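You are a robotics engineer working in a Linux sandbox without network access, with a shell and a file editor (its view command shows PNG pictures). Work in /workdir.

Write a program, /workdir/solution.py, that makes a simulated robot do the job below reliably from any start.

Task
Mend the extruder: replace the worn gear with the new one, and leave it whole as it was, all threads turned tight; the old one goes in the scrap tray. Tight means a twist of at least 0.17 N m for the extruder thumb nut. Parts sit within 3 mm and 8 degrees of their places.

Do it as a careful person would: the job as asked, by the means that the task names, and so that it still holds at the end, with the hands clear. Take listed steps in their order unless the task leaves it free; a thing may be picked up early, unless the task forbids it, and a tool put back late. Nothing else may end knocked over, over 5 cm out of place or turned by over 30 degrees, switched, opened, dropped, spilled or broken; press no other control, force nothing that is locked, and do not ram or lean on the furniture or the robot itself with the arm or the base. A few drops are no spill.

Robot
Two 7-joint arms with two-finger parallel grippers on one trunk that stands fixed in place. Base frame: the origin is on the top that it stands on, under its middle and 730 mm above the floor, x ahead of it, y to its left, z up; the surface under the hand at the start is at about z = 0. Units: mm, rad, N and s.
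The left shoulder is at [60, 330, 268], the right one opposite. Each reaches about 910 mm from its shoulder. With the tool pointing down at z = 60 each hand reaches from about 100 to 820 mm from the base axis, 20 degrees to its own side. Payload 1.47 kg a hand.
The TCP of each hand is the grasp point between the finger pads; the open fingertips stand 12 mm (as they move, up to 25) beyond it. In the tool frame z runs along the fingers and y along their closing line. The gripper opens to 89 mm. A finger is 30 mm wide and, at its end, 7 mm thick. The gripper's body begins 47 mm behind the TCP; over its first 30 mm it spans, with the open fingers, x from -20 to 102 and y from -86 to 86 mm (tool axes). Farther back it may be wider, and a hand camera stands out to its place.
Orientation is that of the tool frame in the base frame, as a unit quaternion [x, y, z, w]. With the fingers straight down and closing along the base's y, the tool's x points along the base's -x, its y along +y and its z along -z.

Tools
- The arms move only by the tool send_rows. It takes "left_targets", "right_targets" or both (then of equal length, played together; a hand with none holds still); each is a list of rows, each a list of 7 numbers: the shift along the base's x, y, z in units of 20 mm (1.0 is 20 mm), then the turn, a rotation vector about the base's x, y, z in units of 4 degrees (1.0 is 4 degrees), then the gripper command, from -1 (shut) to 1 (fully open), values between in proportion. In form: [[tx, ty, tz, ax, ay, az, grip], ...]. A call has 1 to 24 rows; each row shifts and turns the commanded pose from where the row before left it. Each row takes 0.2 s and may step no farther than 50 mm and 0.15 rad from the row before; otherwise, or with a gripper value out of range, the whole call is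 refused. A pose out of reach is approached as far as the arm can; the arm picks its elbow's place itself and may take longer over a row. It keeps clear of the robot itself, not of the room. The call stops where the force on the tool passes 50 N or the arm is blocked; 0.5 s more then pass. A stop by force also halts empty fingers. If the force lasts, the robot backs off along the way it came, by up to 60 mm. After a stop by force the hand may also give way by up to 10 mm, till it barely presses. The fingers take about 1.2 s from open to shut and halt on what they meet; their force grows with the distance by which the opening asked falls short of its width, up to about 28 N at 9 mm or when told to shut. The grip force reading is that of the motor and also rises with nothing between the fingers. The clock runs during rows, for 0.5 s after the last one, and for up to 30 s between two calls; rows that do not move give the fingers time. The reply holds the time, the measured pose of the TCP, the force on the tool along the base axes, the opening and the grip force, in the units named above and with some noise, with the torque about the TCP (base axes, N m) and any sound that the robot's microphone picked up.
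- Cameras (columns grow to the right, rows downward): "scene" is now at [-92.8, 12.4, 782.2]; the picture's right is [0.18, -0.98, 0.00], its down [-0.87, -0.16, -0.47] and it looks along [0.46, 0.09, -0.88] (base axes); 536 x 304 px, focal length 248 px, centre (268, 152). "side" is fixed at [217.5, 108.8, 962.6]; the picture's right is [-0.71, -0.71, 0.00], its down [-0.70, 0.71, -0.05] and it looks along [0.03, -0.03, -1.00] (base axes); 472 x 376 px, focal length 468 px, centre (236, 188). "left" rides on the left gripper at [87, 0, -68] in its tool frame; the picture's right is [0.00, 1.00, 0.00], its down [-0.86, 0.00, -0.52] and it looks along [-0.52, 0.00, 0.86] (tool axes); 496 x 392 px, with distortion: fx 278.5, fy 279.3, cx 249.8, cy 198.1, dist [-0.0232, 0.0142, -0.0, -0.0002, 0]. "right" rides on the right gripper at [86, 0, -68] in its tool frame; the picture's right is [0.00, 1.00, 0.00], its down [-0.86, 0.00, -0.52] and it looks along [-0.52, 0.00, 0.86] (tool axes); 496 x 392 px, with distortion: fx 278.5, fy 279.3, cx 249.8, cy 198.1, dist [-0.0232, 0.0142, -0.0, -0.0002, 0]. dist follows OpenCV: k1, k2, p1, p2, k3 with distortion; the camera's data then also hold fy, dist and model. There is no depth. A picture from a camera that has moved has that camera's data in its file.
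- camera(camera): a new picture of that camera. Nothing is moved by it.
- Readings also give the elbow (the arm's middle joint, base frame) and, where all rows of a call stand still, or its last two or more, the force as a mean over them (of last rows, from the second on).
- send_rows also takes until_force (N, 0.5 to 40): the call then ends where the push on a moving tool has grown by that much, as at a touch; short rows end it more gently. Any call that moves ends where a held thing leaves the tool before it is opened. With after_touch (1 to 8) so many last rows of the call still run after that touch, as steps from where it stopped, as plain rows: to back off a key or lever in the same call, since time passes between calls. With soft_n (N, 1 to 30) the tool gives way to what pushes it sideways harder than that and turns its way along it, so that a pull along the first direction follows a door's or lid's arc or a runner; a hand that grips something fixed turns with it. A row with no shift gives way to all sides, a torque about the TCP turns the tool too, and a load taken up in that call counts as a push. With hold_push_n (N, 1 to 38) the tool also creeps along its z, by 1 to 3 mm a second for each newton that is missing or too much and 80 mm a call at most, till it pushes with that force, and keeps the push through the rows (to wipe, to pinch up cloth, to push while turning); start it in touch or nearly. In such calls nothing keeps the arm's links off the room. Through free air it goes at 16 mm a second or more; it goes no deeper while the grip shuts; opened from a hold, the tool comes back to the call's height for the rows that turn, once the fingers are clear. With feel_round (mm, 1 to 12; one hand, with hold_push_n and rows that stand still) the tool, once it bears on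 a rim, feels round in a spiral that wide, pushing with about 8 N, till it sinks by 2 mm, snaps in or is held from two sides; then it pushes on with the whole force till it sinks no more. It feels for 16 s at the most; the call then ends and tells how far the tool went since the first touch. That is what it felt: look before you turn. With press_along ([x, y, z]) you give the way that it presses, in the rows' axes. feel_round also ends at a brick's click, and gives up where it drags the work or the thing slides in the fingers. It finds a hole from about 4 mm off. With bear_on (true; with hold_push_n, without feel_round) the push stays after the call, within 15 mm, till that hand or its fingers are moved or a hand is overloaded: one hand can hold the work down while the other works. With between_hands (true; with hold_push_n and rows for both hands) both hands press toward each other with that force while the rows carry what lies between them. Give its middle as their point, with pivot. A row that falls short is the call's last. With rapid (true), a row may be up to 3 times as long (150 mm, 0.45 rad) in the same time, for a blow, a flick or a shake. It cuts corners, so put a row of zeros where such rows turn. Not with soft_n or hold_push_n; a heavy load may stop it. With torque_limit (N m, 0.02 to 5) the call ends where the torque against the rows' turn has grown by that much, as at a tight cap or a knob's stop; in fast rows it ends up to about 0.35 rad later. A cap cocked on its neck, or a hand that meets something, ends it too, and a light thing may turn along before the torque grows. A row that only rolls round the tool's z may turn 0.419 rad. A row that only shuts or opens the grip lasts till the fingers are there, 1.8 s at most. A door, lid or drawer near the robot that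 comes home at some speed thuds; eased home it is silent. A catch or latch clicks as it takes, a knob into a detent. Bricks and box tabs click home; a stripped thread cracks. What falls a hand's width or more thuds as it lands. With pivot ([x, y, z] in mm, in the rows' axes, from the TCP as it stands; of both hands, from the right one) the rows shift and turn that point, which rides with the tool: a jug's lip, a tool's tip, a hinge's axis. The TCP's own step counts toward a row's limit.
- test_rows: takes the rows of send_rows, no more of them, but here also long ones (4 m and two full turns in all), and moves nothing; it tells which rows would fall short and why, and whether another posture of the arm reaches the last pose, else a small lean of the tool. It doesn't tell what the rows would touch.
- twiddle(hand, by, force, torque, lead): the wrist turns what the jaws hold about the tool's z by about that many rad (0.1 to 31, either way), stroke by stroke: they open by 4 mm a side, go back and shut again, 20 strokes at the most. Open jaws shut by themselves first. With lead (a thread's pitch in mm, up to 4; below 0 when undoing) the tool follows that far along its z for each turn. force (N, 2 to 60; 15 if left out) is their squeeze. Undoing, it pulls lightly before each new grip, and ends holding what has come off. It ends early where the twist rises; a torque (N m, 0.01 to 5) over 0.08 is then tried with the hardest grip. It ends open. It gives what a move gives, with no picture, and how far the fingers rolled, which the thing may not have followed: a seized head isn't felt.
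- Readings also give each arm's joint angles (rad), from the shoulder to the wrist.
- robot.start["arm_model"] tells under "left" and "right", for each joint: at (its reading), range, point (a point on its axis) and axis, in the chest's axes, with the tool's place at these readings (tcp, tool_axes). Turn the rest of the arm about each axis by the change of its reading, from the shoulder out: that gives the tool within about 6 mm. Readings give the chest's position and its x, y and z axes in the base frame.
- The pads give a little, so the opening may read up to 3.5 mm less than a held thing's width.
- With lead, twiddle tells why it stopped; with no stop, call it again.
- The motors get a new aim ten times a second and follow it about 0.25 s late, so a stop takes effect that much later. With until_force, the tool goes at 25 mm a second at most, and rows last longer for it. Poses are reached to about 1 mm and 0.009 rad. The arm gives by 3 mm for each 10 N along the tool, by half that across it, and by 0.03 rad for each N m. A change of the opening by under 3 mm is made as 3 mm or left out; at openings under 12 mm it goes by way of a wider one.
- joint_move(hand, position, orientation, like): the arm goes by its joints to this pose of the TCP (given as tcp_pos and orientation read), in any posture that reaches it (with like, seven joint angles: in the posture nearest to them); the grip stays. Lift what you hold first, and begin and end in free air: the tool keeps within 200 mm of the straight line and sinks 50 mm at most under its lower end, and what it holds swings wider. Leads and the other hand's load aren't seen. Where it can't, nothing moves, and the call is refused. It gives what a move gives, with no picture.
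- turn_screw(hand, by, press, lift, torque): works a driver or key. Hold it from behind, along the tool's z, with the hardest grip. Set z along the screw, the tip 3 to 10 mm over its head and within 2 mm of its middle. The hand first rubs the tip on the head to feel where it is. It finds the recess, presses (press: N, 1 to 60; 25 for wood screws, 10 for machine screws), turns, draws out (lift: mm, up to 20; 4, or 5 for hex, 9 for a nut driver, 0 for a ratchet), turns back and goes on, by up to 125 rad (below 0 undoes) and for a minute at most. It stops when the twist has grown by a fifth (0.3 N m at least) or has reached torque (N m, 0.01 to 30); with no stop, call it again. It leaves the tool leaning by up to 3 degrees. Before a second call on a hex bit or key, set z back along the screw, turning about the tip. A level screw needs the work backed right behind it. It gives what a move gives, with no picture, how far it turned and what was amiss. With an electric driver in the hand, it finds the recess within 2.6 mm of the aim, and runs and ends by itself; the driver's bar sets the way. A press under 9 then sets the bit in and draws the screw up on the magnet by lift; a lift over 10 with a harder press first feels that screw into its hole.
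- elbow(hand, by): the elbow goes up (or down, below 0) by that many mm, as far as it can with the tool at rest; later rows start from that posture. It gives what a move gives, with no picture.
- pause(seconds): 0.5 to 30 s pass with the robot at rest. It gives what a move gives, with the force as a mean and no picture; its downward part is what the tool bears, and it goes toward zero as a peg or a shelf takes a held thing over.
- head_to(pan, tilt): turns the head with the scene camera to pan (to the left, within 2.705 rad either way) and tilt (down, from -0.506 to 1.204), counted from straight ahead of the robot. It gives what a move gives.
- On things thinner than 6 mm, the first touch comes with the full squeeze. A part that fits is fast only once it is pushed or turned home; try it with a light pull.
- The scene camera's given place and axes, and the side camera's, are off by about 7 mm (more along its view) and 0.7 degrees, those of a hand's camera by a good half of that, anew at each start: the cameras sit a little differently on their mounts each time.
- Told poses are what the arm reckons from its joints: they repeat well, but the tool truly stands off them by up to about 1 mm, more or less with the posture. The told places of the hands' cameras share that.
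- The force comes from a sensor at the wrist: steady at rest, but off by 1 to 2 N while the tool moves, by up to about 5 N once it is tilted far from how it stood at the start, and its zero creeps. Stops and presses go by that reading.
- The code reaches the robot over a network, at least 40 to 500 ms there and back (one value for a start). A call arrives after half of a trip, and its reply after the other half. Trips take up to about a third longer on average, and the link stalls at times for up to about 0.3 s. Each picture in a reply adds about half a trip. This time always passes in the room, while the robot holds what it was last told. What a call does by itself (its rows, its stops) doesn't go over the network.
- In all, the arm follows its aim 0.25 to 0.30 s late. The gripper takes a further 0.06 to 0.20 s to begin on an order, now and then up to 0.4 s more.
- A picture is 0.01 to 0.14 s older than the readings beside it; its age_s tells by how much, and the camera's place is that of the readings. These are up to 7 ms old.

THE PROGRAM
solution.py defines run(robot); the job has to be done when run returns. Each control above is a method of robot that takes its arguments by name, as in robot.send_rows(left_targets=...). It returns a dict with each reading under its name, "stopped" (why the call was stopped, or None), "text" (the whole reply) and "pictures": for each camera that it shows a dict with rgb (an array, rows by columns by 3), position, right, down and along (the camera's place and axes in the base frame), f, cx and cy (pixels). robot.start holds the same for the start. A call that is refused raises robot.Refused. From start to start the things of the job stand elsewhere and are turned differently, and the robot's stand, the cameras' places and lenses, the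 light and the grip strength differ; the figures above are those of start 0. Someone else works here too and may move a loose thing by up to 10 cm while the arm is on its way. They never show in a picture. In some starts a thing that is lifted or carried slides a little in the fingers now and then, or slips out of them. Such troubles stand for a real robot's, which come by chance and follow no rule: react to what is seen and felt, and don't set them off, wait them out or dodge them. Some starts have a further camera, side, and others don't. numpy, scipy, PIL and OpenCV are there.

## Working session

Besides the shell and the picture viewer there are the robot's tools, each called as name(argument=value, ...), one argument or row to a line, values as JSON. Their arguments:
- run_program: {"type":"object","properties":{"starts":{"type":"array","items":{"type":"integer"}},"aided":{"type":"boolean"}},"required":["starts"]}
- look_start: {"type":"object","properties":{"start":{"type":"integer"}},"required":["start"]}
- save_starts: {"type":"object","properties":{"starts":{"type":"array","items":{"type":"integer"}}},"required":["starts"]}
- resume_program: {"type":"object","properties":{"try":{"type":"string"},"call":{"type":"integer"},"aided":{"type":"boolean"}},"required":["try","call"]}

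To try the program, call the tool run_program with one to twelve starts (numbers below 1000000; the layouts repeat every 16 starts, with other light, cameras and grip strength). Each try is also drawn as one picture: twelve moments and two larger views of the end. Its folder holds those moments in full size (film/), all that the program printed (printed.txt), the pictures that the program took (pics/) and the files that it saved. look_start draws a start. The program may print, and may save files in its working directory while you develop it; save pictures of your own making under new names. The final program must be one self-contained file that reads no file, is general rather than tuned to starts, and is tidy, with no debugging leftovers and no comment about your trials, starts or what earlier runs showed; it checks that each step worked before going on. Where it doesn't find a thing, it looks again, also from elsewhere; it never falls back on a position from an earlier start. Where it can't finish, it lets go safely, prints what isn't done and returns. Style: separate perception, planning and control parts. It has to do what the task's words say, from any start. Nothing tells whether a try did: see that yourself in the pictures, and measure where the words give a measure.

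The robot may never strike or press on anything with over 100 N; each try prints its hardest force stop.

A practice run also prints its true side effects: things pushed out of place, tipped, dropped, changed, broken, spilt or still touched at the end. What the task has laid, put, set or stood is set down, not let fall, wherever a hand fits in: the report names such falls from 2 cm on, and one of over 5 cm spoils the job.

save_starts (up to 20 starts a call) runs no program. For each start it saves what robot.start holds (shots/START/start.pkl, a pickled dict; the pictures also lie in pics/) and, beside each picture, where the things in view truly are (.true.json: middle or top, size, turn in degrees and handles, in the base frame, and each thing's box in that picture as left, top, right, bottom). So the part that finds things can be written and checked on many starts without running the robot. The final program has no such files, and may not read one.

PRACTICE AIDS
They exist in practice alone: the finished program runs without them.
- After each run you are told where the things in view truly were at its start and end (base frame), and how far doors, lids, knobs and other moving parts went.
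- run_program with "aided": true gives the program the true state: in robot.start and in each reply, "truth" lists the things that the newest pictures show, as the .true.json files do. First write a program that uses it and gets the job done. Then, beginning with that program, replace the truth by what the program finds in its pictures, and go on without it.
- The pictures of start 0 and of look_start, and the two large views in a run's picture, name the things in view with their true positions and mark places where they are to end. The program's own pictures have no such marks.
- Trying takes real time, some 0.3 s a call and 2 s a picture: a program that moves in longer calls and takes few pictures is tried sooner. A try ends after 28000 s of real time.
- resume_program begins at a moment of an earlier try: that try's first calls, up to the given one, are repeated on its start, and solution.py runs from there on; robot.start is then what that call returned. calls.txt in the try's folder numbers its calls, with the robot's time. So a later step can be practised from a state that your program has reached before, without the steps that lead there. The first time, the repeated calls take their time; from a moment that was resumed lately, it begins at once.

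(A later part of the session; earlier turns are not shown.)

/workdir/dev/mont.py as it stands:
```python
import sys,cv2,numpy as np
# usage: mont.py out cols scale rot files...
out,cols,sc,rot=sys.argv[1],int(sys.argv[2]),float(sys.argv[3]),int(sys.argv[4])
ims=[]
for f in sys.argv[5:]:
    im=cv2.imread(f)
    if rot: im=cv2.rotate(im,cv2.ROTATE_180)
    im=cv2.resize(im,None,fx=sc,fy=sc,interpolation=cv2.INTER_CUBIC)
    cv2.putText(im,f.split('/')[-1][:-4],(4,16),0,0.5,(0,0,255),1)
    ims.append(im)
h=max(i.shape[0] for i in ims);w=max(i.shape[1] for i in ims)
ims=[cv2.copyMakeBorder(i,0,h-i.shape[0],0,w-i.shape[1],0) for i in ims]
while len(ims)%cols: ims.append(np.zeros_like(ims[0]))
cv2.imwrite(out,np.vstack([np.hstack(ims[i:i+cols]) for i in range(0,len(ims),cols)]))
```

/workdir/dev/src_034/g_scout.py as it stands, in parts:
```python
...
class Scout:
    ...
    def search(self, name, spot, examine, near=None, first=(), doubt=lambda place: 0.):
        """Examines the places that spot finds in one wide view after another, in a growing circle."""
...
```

```bash
cd /workdir; cat src/d_scene.py | sed -n 1,300p
```

```text
# ======================================================================================
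# Perception: what is where
# ======================================================================================

BOARD_TOP = 9.


def disc(radius):
    size = 2 * int(radius / CELL) + 1
    return cv2.getStructuringElement(cv2.MORPH_ELLIPSE, (size, size))


def opened(mask, radius):
    return cv2.morphologyEx(mask.astype(np.uint8), cv2.MORPH_OPEN, disc(radius)) > 0


def closed(mask, radius):
    return cv2.morphologyEx(mask.astype(np.uint8), cv2.MORPH_CLOSE, disc(radius)) > 0


def patches(mask, least_area):
    _, labels, stats, _ = cv2.connectedComponentsWithStats(mask.astype(np.uint8))
    return mask & (stats[labels, cv2.CC_STAT_AREA] * CELL ** 2 >= least_area)


def signed_distance(mask):
    """For each cell, how far it lies outside the mask."""
    outside, inside = (cv2.distanceTransform(m.astype(np.uint8), cv2.DIST_L2, 5) for m in (~mask, mask))
    return np.minimum(outside, 200.) * CELL - np.minimum(inside, 200.) * CELL


class Ground:
    """A map of the table top: bare, covered by a wooden board, or cluttered by something else."""

    def __init__(self):
        self.seen, self.bare, self.wood = (np.zeros(GRID.shape[:2], bool) for _ in range(3))
        self.measure()

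    def add(self, view, solids):
        high, low = view.image.max(-1), view.image.min(-1)
        r, g, b = np.moveaxis(view.image, -1, 0)
        light = np.log(high + 30.)
        rough = np.abs(cv2.GaussianBlur(light, (0, 0), 1.) - cv2.GaussianBlur(light, (0, 0), 2.5))
        hue = (g - b) / np.maximum(r - b, 1.)
        warm = r - b > np.interp(r, (190., 235.), (0.15, 0.06)) * (r + 15.)
        brown = warm & (r - b < 0.5 * r) & (hue > 0.3) & (hue < 0.9) & (r > 90.)
        grey = (high - low < 0.16 * (high + 15.)) & (high > 60.) & (rough < 0.022) & ~brown
        bare, seen = view.plan(grey.astype(np.uint8), 0., solids)
        wood, wood_seen = view.plan(brown.astype(np.uint8), BOARD_TOP, solids)
        near = np.linalg.norm((GRID - view.camera.place)[..., :2], axis=-1) < 1.5 * view.camera.place[2]
        self.seen |= seen & near
        self.bare |= patches(opened((bare > 0) & seen & near, 12.), 9000.)
        self.wood |= patches(opened((wood > 0) & wood_seen & near, 6.), 1500.)
        self.measure()

    def measure(self):
        self.to_wood = signed_distance(closed(self.wood, 16.))
        self.to_clutter = signed_distance(patches(opened(self.seen & ~closed(self.bare | self.wood, 20.), 10.), 4000.))
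        self.to_covered = signed_distance(~self.bare | self.wood)

    @staticmethod
    def at(plane, points):
        cells = np.round((np.asarray(points)[..., :2] - GRID[0, 0, :2]) / CELL).astype(int)
        return plane[cells[..., 0].clip(0, plane.shape[0] - 1), cells[..., 1].clip(0, plane.shape[1] - 1)]


SEATED, HELD, LOOSE, LOST = 'seated', 'held', 'loose', 'lost'
FLIP = Pose(axes=turn((1., 0., 0.), 180.))


@dataclass(eq=False)
class Part:
    """A part of the extruder, and where it is now."""
    name: str
    shape: Shape
    seat: Pose           # its place on the extruder
    tips: float          # height of the fingertips over its middle in a grasp
    rest: float = 0.     # how far over its seat it comes to rest before it is fastened
    state: str = SEATED
    rise: float = 0.     # seated: how far over its seat it stands
    pose: Pose = None    # held: in the tool's frame; loose: in the base frame; lost: where it was last
    outline: Pose = None  # held: how the camera saw it in the tool's frame just after the grasp
    misses: list = field(default_factory=list)  # places where a close look didn't find it


class Scene:
    """What is known of the things on the table, kept up to date from views."""

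    def __init__(self):
        self.extruder = self.tray = None
        self.correction = Pose()
        self.ground, self.strays = Ground(), []
        self.spinner = Part('spinner', SPINNER, Pose((0., 0., 97.5)), -4.8, 1.5)
        self.nuts = [Part(f'thumb nut {i + 1}', NUT, Pose((x, 0., 94.5)), -2.3, THREAD) for i, x in enumerate(STUDS)]
        self.cover = Part('cover', COVER, Pose((0., 0., 84.)), -2.2)
        self.worn = Part('worn gear', WORN_GEAR, Pose((0., 0., 68.)), 1.)
        self.new = Part('new gear', NEW_GEAR, Pose((0., 0., 68.)), 1., state=LOST)
        self.parts = [self.spinner, *self.nuts, self.cover, self.worn, self.new]

    def pose_of(self, part, tool=None):
        """In the base frame; None if that isn't known."""
        if part.state == SEATED and self.extruder is not None:
            return self.extruder @ part.seat.raised(part.rise)
        if part.state == HELD and tool is not None:
            return tool @ part.pose
        return part.pose if part.state == LOOSE else None

    def bodies(self, tool=None, without=()):
        """The parts whose place is known, as (piece, pose); what is held only if the tool is given."""
        placed = [(part.shape.body, self.pose_of(part, tool)) for part in self.parts if part not in without]
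        return [(body, pose) for body, pose in placed if pose is not None]

    def solids(self, tool=None, without=()):
        """The same with the extruder and the tray."""
        found = self.bodies(tool, without)
        if self.tray is not None and TRAY not in without:
            found += mounted(TRAY_WALLS, self.tray)
        if self.extruder is not None and EXTRUDER not in without:
            found += mounted([FOOT, *EXTRUDER[1:]], self.extruder)
        return found

    def fit_extruder(self, view, guess, reaches):
        seated = [part for part in self.parts if part.state == SEATED]
        others = [(part.shape.body, guess @ part.seat.raised(part.rise)) for part in seated]
        others += self.solids(view.tool, [EXTRUDER, *seated])
        return fit([view], mounted(EXTRUDER), guess, (8., 8., 0., 0., 0., 5.), reaches, others)

    def track_extruder(self, view):
        """Follows small shifts of the extruder; false if it isn't about where it was."""
        found = self.fit_extruder(view, self.extruder, (6., 3., 2.))
        if found.good and found.count >= 40:
            self.extruder = found.pose
        return found.good and found.count >= 40

    def find_extruder(self, view, near):
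        """Looks for the blue base, and tells its ends apart by the black lever."""
        for patch in scan(view, 'blue', BASE.top, 130., 100., within(near, 70.)):
            guess = patch.at_height(0. if self.extruder is None else self.extruder.place[2])
            found = self.fit_extruder(view, lever_first([view], guess), (10., 6., 4., 2.))
            if found.count >= 40 and found.support >= 0.5:
                self.extruder = found.pose
                return True
        return False

    def calibrate(self, views):
        """Finds the camera's true place on the hand, and the whole extruder, from views all around it."""
        rough = fit(views, mounted([BASE]), self.extruder, (10., 10., 0., 0., 0., 4.), (30., 20., 12., 6.),
                    self.solids(without=[EXTRUDER]) + mounted(EXTRUDER[1:], self.extruder), (6., 6., 6., 0., 0., 0.))
        model = mounted(EXTRUDER)
        for part in (self.spinner, *self.nuts, self.cover):
            model += mounted(part.shape.pieces[:2 if part.shape is NUT else 1], part.seat)
        found = fit(views, model, lever_first(views, rough.pose), (8., 8., 0.5, 0.2, 0.2, 4.),
                    (12., 8., 5., 3., 2., 2.), camera_freedom=(4., 4., 6., 0.5, 0.5, 0.5))
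        if found.support >= 0.7:
            self.extruder, self.correction = found.pose, found.correction
        return found.support >= 0.7

    def track_tray(self, view, guess):
        """Fits the tray near the guess; false if it isn't about there."""
        level = upright(guess.place, guess.yaw).at_height(BOARD_TOP + TRAY.height / 2)
        found = fit([view], mounted(TRAY.pieces), level, (6., 6., 2., 3., 3., 5.), (10., 6., 4., 3., 3.),
                    self.solids(view.tool, [TRAY]))
        if found.count >= 40 and found.support >= 0.45:
            self.tray = upright(found.pose.place, found.pose.yaw)
        return found.count >= 40 and found.support >= 0.45

    def find_tray(self, view, near):
        found = scan(view, 'red', 24., TRAY.length, TRAY.width, within(near, 70.), self.solids(view.tool, [TRAY]))
        return any(self.track_tray(view, patch) for patch in found)

    def lies_in_tray(self, part, view):
        """Looks for something dark within the tray's red rim, and takes it for the part."""
        dark = (view.score('red') < 0.25) & (view.image.max(-1) < 130.)
        plan, seen = view.plan(dark.astype(np.uint8), self.tray.place[2] + TRAY.height / 2)
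        inside = (np.abs(self.tray.inner(GRID)[..., :2]) < [47., 37.]).all(-1)
        blob = opened((plan > 0) & seen & inside, 6.)
        if blob.any():
            part.state, part.pose = LOOSE, upright(GRID[blob].mean(0)).at_height(self.tray.place[2] + 3.)
        return blob.any()

    def fit_part(self, part, views, guess, freedom, reaches=(6., 3., 2.)):
        """Fits a part near the guess, trying other turns of its lobes if the first doesn't suit."""
        nearby = self.solids(views[0].tool, [part])
        others = [(piece, pose) for piece, pose in nearby if not passes_through(piece, pose, guess)]
        pieces = [piece for piece in part.shape.pieces if len(others) == len(nearby) or isinstance(piece, Prism)]
        lobed, best = 0. < part.shape.period < 180., None
        for spin in np.arange(3 if lobed else 1) * part.shape.period / 3:
            found = fit(views, mounted(pieces), guess.spun(spin),
                        (*freedom[:5], 8. if lobed else freedom[5] * bool(part.shape.period)), reaches, others)
            best = found if best is None or found.merit > best.merit + 2. else best
            if best.support > 0.9:
                break
        return best

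    def fit_level(self, part, view, guess):
        """Fits a part that can only have shifted sideways and turned about the vertical."""
        steep = np.abs(guess.axes[2])
        return self.fit_part(part, [view], guess, (*(4. * (steep < 0.7)), *(4. * (steep >= 0.7))))

    def track_loose(self, part, view):
        """Follows small shifts of a loose part; false if it isn't about where it was.

        Where it was missed before and then found again, less of its contour needs to show.
        """
        found = self.fit_level(part, view, part.pose)
        found_again = any(apart(found.pose.place, place) < 3. for place in part.misses)
        there = found.count >= 12 and found.support >= (0.5 if found_again else 0.7)
        if there:
            part.pose = teeth_down(part, [view], found.pose)
        return there

    def fit_held(self, part, view):
        """Finds how a part sits between the fingers that have just shut on it."""
        level = self.fit_level(part, view, view.tool @ part.pose)
        if level.good:
            part.pose = view.tool.inverse() @ level.pose
            part.outline = self.held_outline(part, view, part.pose)
        return level.good and part.outline is not None

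    def held_outline(self, part, view, guess):
        found = self.fit_part(part, [view], view.tool @ guess, (3., 3., 3., 6., 6., 3.))
        return view.tool.inverse() @ found.pose if found.good else None

    def track_held(self, part, view):
        """Follows a held part's turns about its own axis; false if it has slid in the fingers since the grasp.

        The camera tells distance worst, so a change along its line of sight counts half.
        """
        now = self.held_outline(part, view, part.outline)
        if now is None:
            return False
        change = part.outline.inverse() @ now
        sight = unit((view.tool @ part.outline).inner(view.camera.place))
        part.pose, part.outline = part.pose.spun(change.yaw), part.outline.spun(change.yaw)
        return np.linalg.norm(change.place - 0.5 * (change.place @ sight) * sight) < 1.4 and change.tilt < 4.

    def sightings(self, part, view, allowed, z=12.):
        """Patches of the part's colour that no other known thing accounts for."""
        others = self.bodies(view.tool, [part])
        if part.shape.colour in ('dark', 'brass'):
            others += mounted(EXTRUDER[2:7], self.extruder)
        return scan(view, part.shape.colour, z, part.shape.length, part.shape.width, allowed, others, 4)

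    def note_strays(self, view, place, radius):
        """Notes where coloured parts show near a place though they were left elsewhere; true if any does."""
        known, near = self.solids(view.tool) + self.strays, within(place, radius)
        shapes = {part.shape for part in self.parts if part.state == LOOSE} & {SPINNER, NUT, NEW_GEAR}
        found = [(shape.body, patch) for shape in shapes
                 for patch in scan(view, shape.colour, 12., shape.length, shape.width, near, known)]
        self.strays += found
        return bool(found)

    def doubt(self, part, place):
        """How much farther off a sighting counts for lying by clutter, or where the part was missed before."""
        misses = sum(apart(place, other) < 30. for other in part.misses)
        return min(5. * max(50. - self.ground.at(self.ground.to_clutter, place), 0.) + 150. * misses, 440.)

    def identify(self, part, views, near):
        """Finds how a loose part lies near a place, from two views; false if it isn't there."""
        guesses, heights = [], np.arange(3., 105. if apart(near, self.extruder.place) < 90. else 40., 1.5)
        twins = [views[1].project(patch.place) for patch in self.sightings(part, views[1], within(near, 80.))]
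        for patch in self.sightings(part, views[0], within(near, 60.))[:2] if twins else ():
            pixel = views[0].project(patch.place)
            pair = min(((views[0].on_level(pixel, z), views[1].on_level(twin, z))
                        for twin in twins for z in heights), key=lambda pair: apart(*pair))
            if apart(*pair) < 12.:
                guesses.append(upright((pair[0] + pair[1]) / 2, patch.yaw))
        return self.fit_loose(part, views, guesses)

    def find_perched(self, part, views):
        """Finds how a part lies on top of the studs; false if it isn't there."""
        perch = (self.extruder @ part.seat).at_height(SHAFT_TOP + part.shape.height)
        return self.fit_loose(part, views, [perch @ Pose((0., y, 0.)) for y in (0., 8., -8.)])

    def fit_loose(self, part, views, guesses):
        """Fits a part at the guessed places, lying level or else askew; true if the best fit is good."""
        def fits(ways):
            return [self.fit_part(part, views, guess @ way, (4., 4., 4., *freedom), (8., 5., 3., 2.))
                    for guess in guesses for way, freedom in ways]

        if not guesses:
            return False
        best = max(fits(resting_ways(part.shape)), key=lambda found: found.merit)
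        if best.support < 0.8:
            leaning = self.fit_part(part, views, best.pose, (4., 4., 4., 15., 15., 15.), (8., 6., 4., 3., 2.))
            askew = max([leaning, *fits(rolled_ways(part.shape))], key=lambda found: found.merit)
            best = askew if askew.support > best.support + 0.1 else best
        if best.good:
            part.state, part.pose = LOOSE, settled(part, as_before(part, teeth_down(part, views, best.pose)))
        return best.good

    def rise_of(self, part, view):
        """How far the part stands over its seat; None if the view doesn't show it there."""
        seat = self.extruder @ part.seat
        fits = [self.fit_part(part, [view], seat.raised(rise), (0.3, 0.3, 3., 0., 0., 3.)) for rise in {0., part.rest}]
        best = max(fits, key=lambda found: found.merit)
        least = 0.45 if part.shape in (NEW_GEAR, WORN_GEAR) else 0.65
        return seat.inner(best.pose.place)[2] if best.count >= 12 and best.support >= least else None
```

```bash
cd /workdir/runs/034_start190/pics; python3 /workdir/dev/mont.py /workdir/m.png 4 0.8 0 087_right.png 126_right.png 137_right.png 144_right.png 148_right.png 151_right.png 156_right.png 820_right.png 822_right.png 827_right.png 833_right.png 843_right.png; python3 /workdir/dev/mont.py /workdir/m1.png 4 0.8 0 846_right.png 856_right.png 869_right.png 900_right.png 919_right.png 933_right.png 940_right.png 947_right.png 958_right.png 963_right.png 974_right.png 981_right.png 988_right.png 995_right.png 1010_right.png 1028_right.png
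```

```text
(no output)
```

View /workdir/m.png

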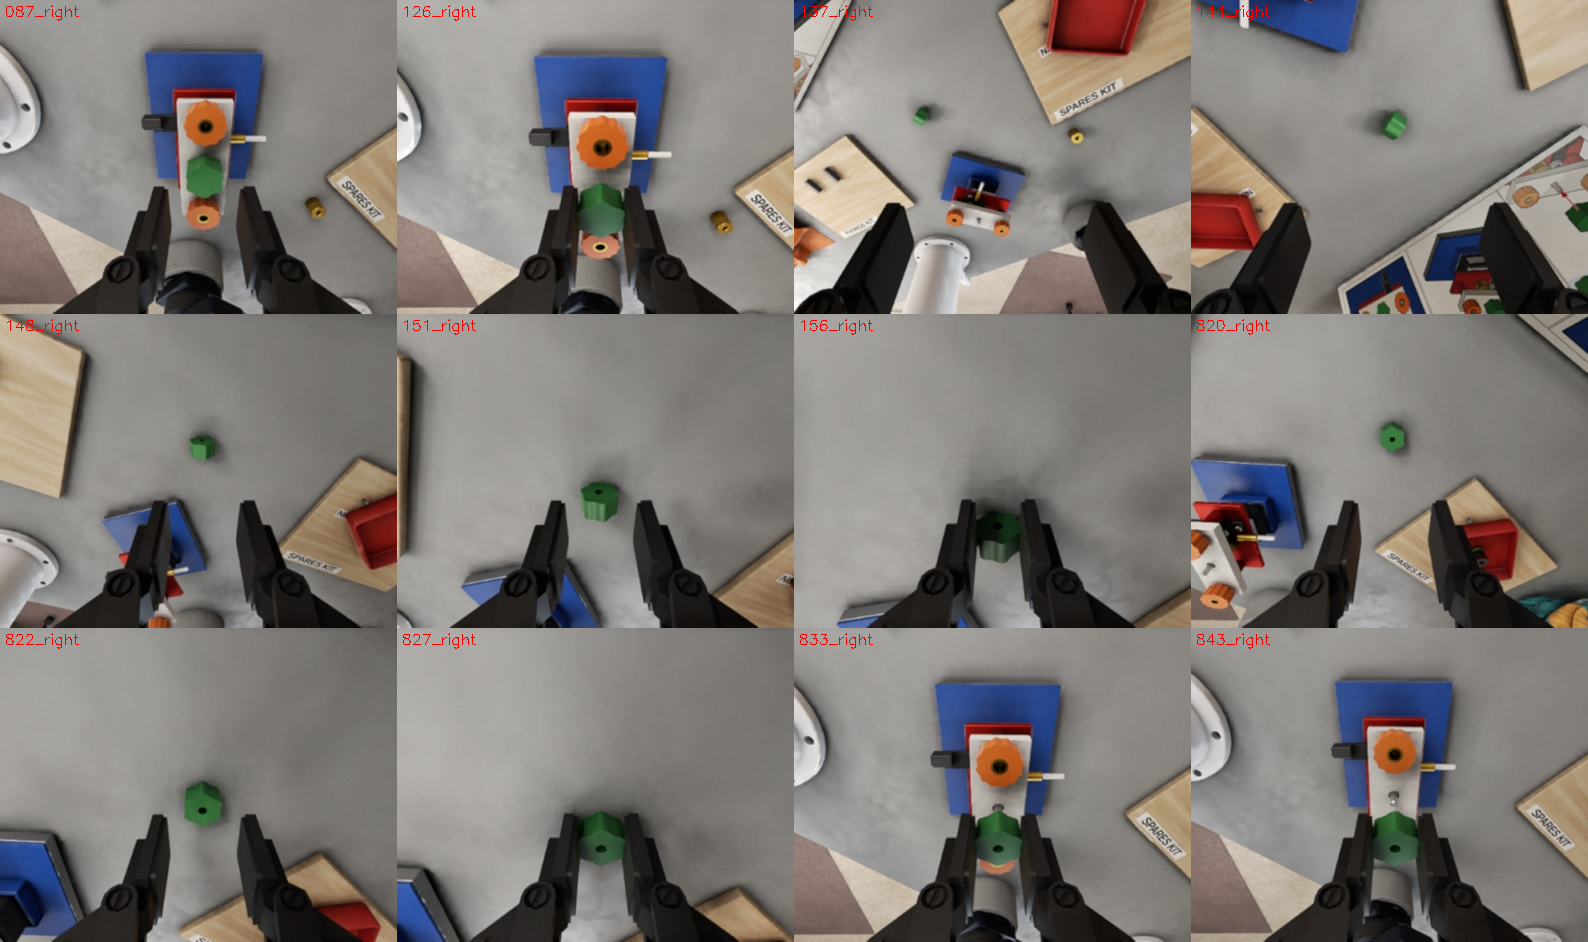

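View /workdir/m1.png

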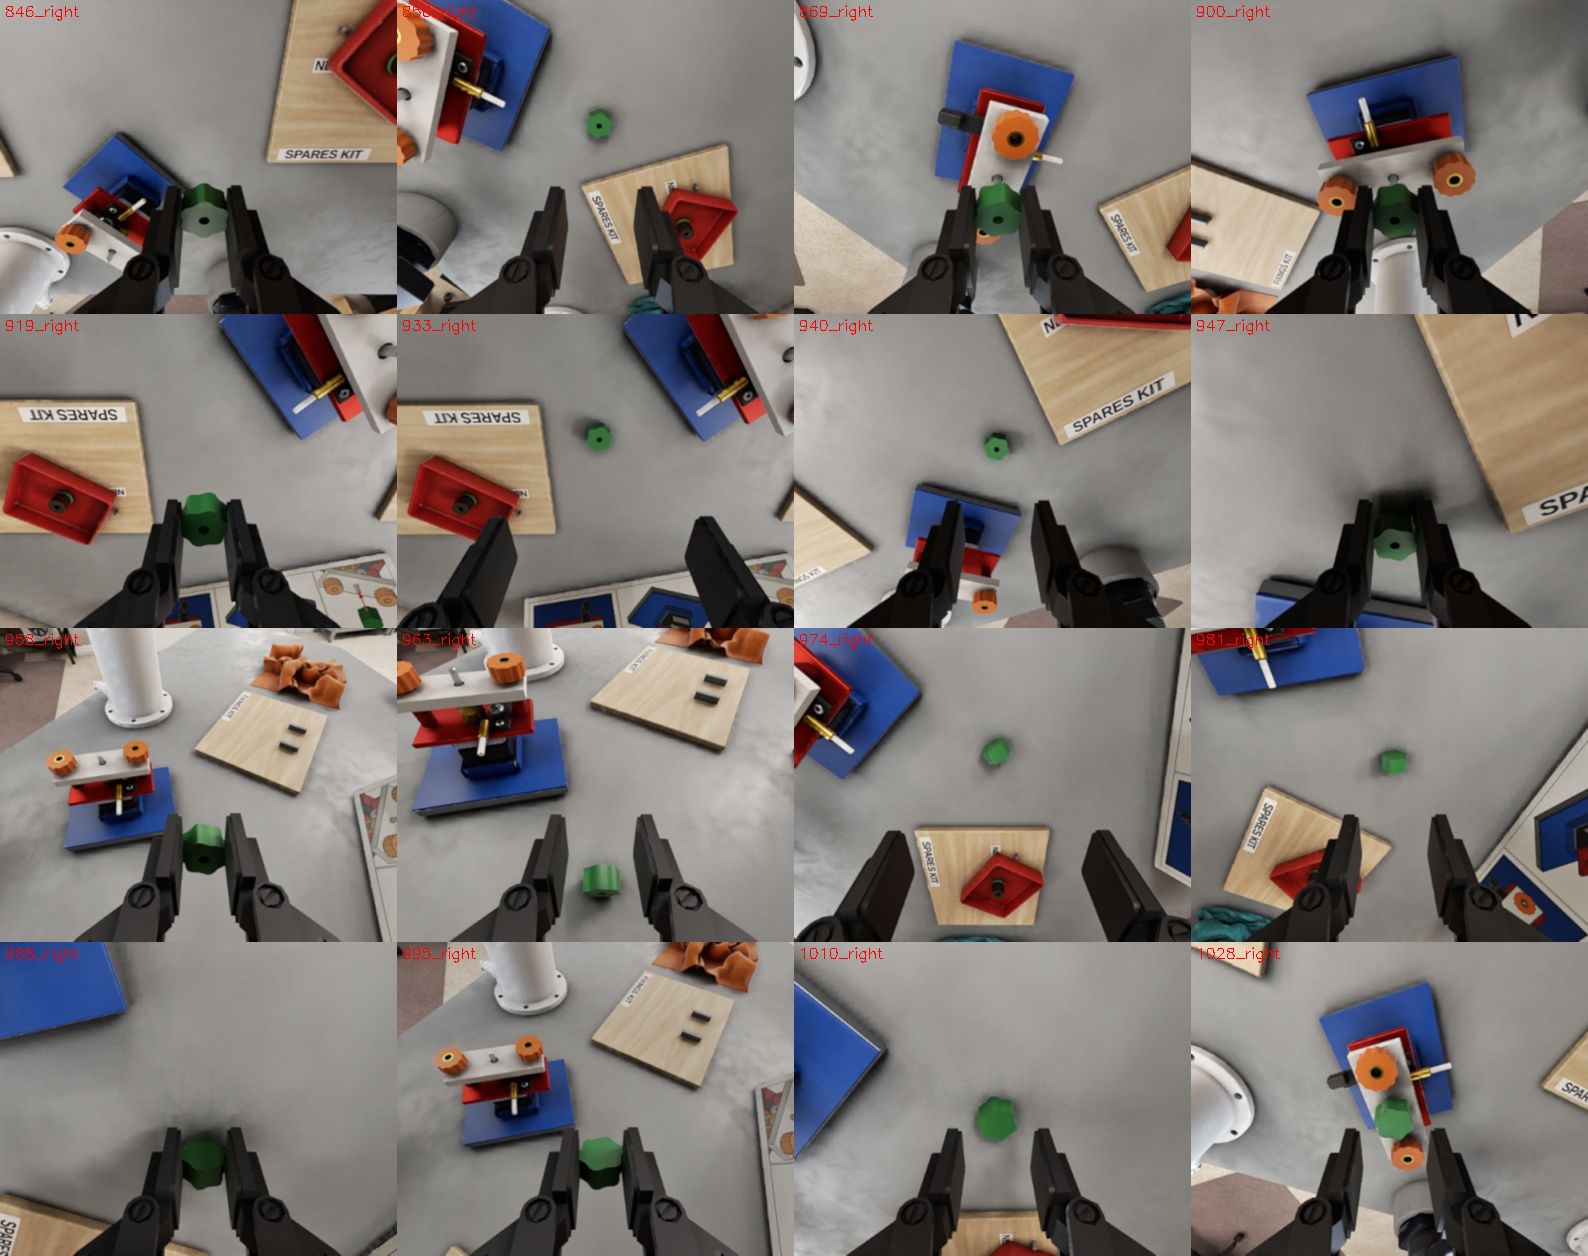

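```bash
cd /workdir; python3 - <<'P'
import cv2,glob,numpy as np,re
ims=[]
for s in range(180,192):
    fs=sorted(glob.glob(f'runs/034_start{s}/pics/*_right.png'),key=lambda f:int(re.search(r'(\d+)_right',f).group(1)))
    row=[]
    for f in (fs[-3],fs[-1]):
        im=cv2.imread(f); im=cv2.resize(im,None,fx=.62,fy=.62,interpolation=cv2.INTER_AREA); cv2.putText(im,f'{s} {f.split("/")[-1][:-10]}',(4,16),0,0.5,(0,0,255),1); row.append(im)
    ims.append(np.hstack(row))
h=max(i.shape[0] for i in ims);w=max(i.shape[1] for i in ims)
ims=[cv2.copyMakeBorder(i,0,h-i.shape[0],0,w-i.shape[1],0) for i in ims]
cv2.imwrite('m2.png',np.vstack([np.hstack(ims[i:i+3]) for i in range(0,12,3)]))
P
sed -n 300,366p src/d_scene.py
```

```text
def within(place, radius):
    return np.linalg.norm(GRID[..., :2] - np.asarray(place)[:2], axis=-1) < radius


def lever_first(views, extruder):
    """The extruder's pose, turned end for end if that is where the black lever shows."""
    ways = [extruder, extruder.spun(180.)]
    knobs = np.array([[way.outer(LEVER_KNOB) for way in ways]])
    return ways[sum(view.sample(view.score('dark'), view.project(knobs))[0] for view in views).argmax()]


def teeth_down(part, views, pose):
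    """The pose, with a gear's z pointing away from its teeth."""
    return pose @ FLIP if part.shape is NEW_GEAR and teeth_side(views, pose) > 0 else pose


def as_before(part, pose):
    """Of the poses that look like this one, that which is turned most as the part was last."""
    if part.pose is None or not part.shape.period:
        return pose
    return min((pose.spun(spin) for spin in np.arange(0., 360., part.shape.period)), key=part.pose.differs)


def lowest(part, pose):
    return pose.outer(part.shape.body.corners)[:, 2].min()


def on_edge(pose):
    """Whether a flat part stands on a long edge."""
    return abs(pose.axes[2, 1]) > 0.95


def turned_on_edge(in_hand):
    """How a tilted flat part sits once the fingers have turned it and hold it by its faces."""
    return max((in_hand.nudged([0., 0., 0., roll, 0., 0.]) for roll in range(-90, 91)),
               key=lambda pose: abs(pose.axes[1, 2]))


def settled(part, pose):
    """The pose, resting on the table, a board or the tray's floor if it is about at the height of one."""
    drops = np.array([0., BOARD_TOP, BOARD_TOP + TRAY.height / 2 + TRAY_FLOOR]) - lowest(part, pose)
    drop = min(drops, key=abs)
    return pose.raised(drop) if abs(drop) < 4. else pose


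def passes_through(piece, pose, part_pose):
    """Whether a piece is a stud or the shaft that a part sits on."""
    return piece.top == SHAFT_TOP and piece.distance(pose.inner(part_pose.place)) < 2.


def resting_ways(shape):
    """The ways in which a part can lie on a level top, each with its freedom to turn."""
    ways = [(Pose(), (0., 0., 8.))]
    if shape in (NUT, SPINNER):
        ways.append((FLIP, (0., 0., 8.)))
    if shape is not COVER:
        yaws = np.arange(0., 360. if shape in (NUT, SPINNER) else 180., 45.)
        ways += [(Pose(axes=turn(UP, yaw) @ turn((0., 1., 0.), 90.)), (20., 0., 0.)) for yaw in yaws]
    return ways


def rolled_ways(shape):
    """The same for a cover that leans on something or stands on edge, where its ends are hard to place."""
    angles = {45.: (15., 8., 8.), 90.: (0., 8., 0.)} if shape is COVER else {}
    return [(Pose((x, 0., 0.), turn((1., 0., 0.), side * angle)), freedom)
            for angle, freedom in angles.items() for side in (1., -1.) for x in (0., 10., -10.)]
```

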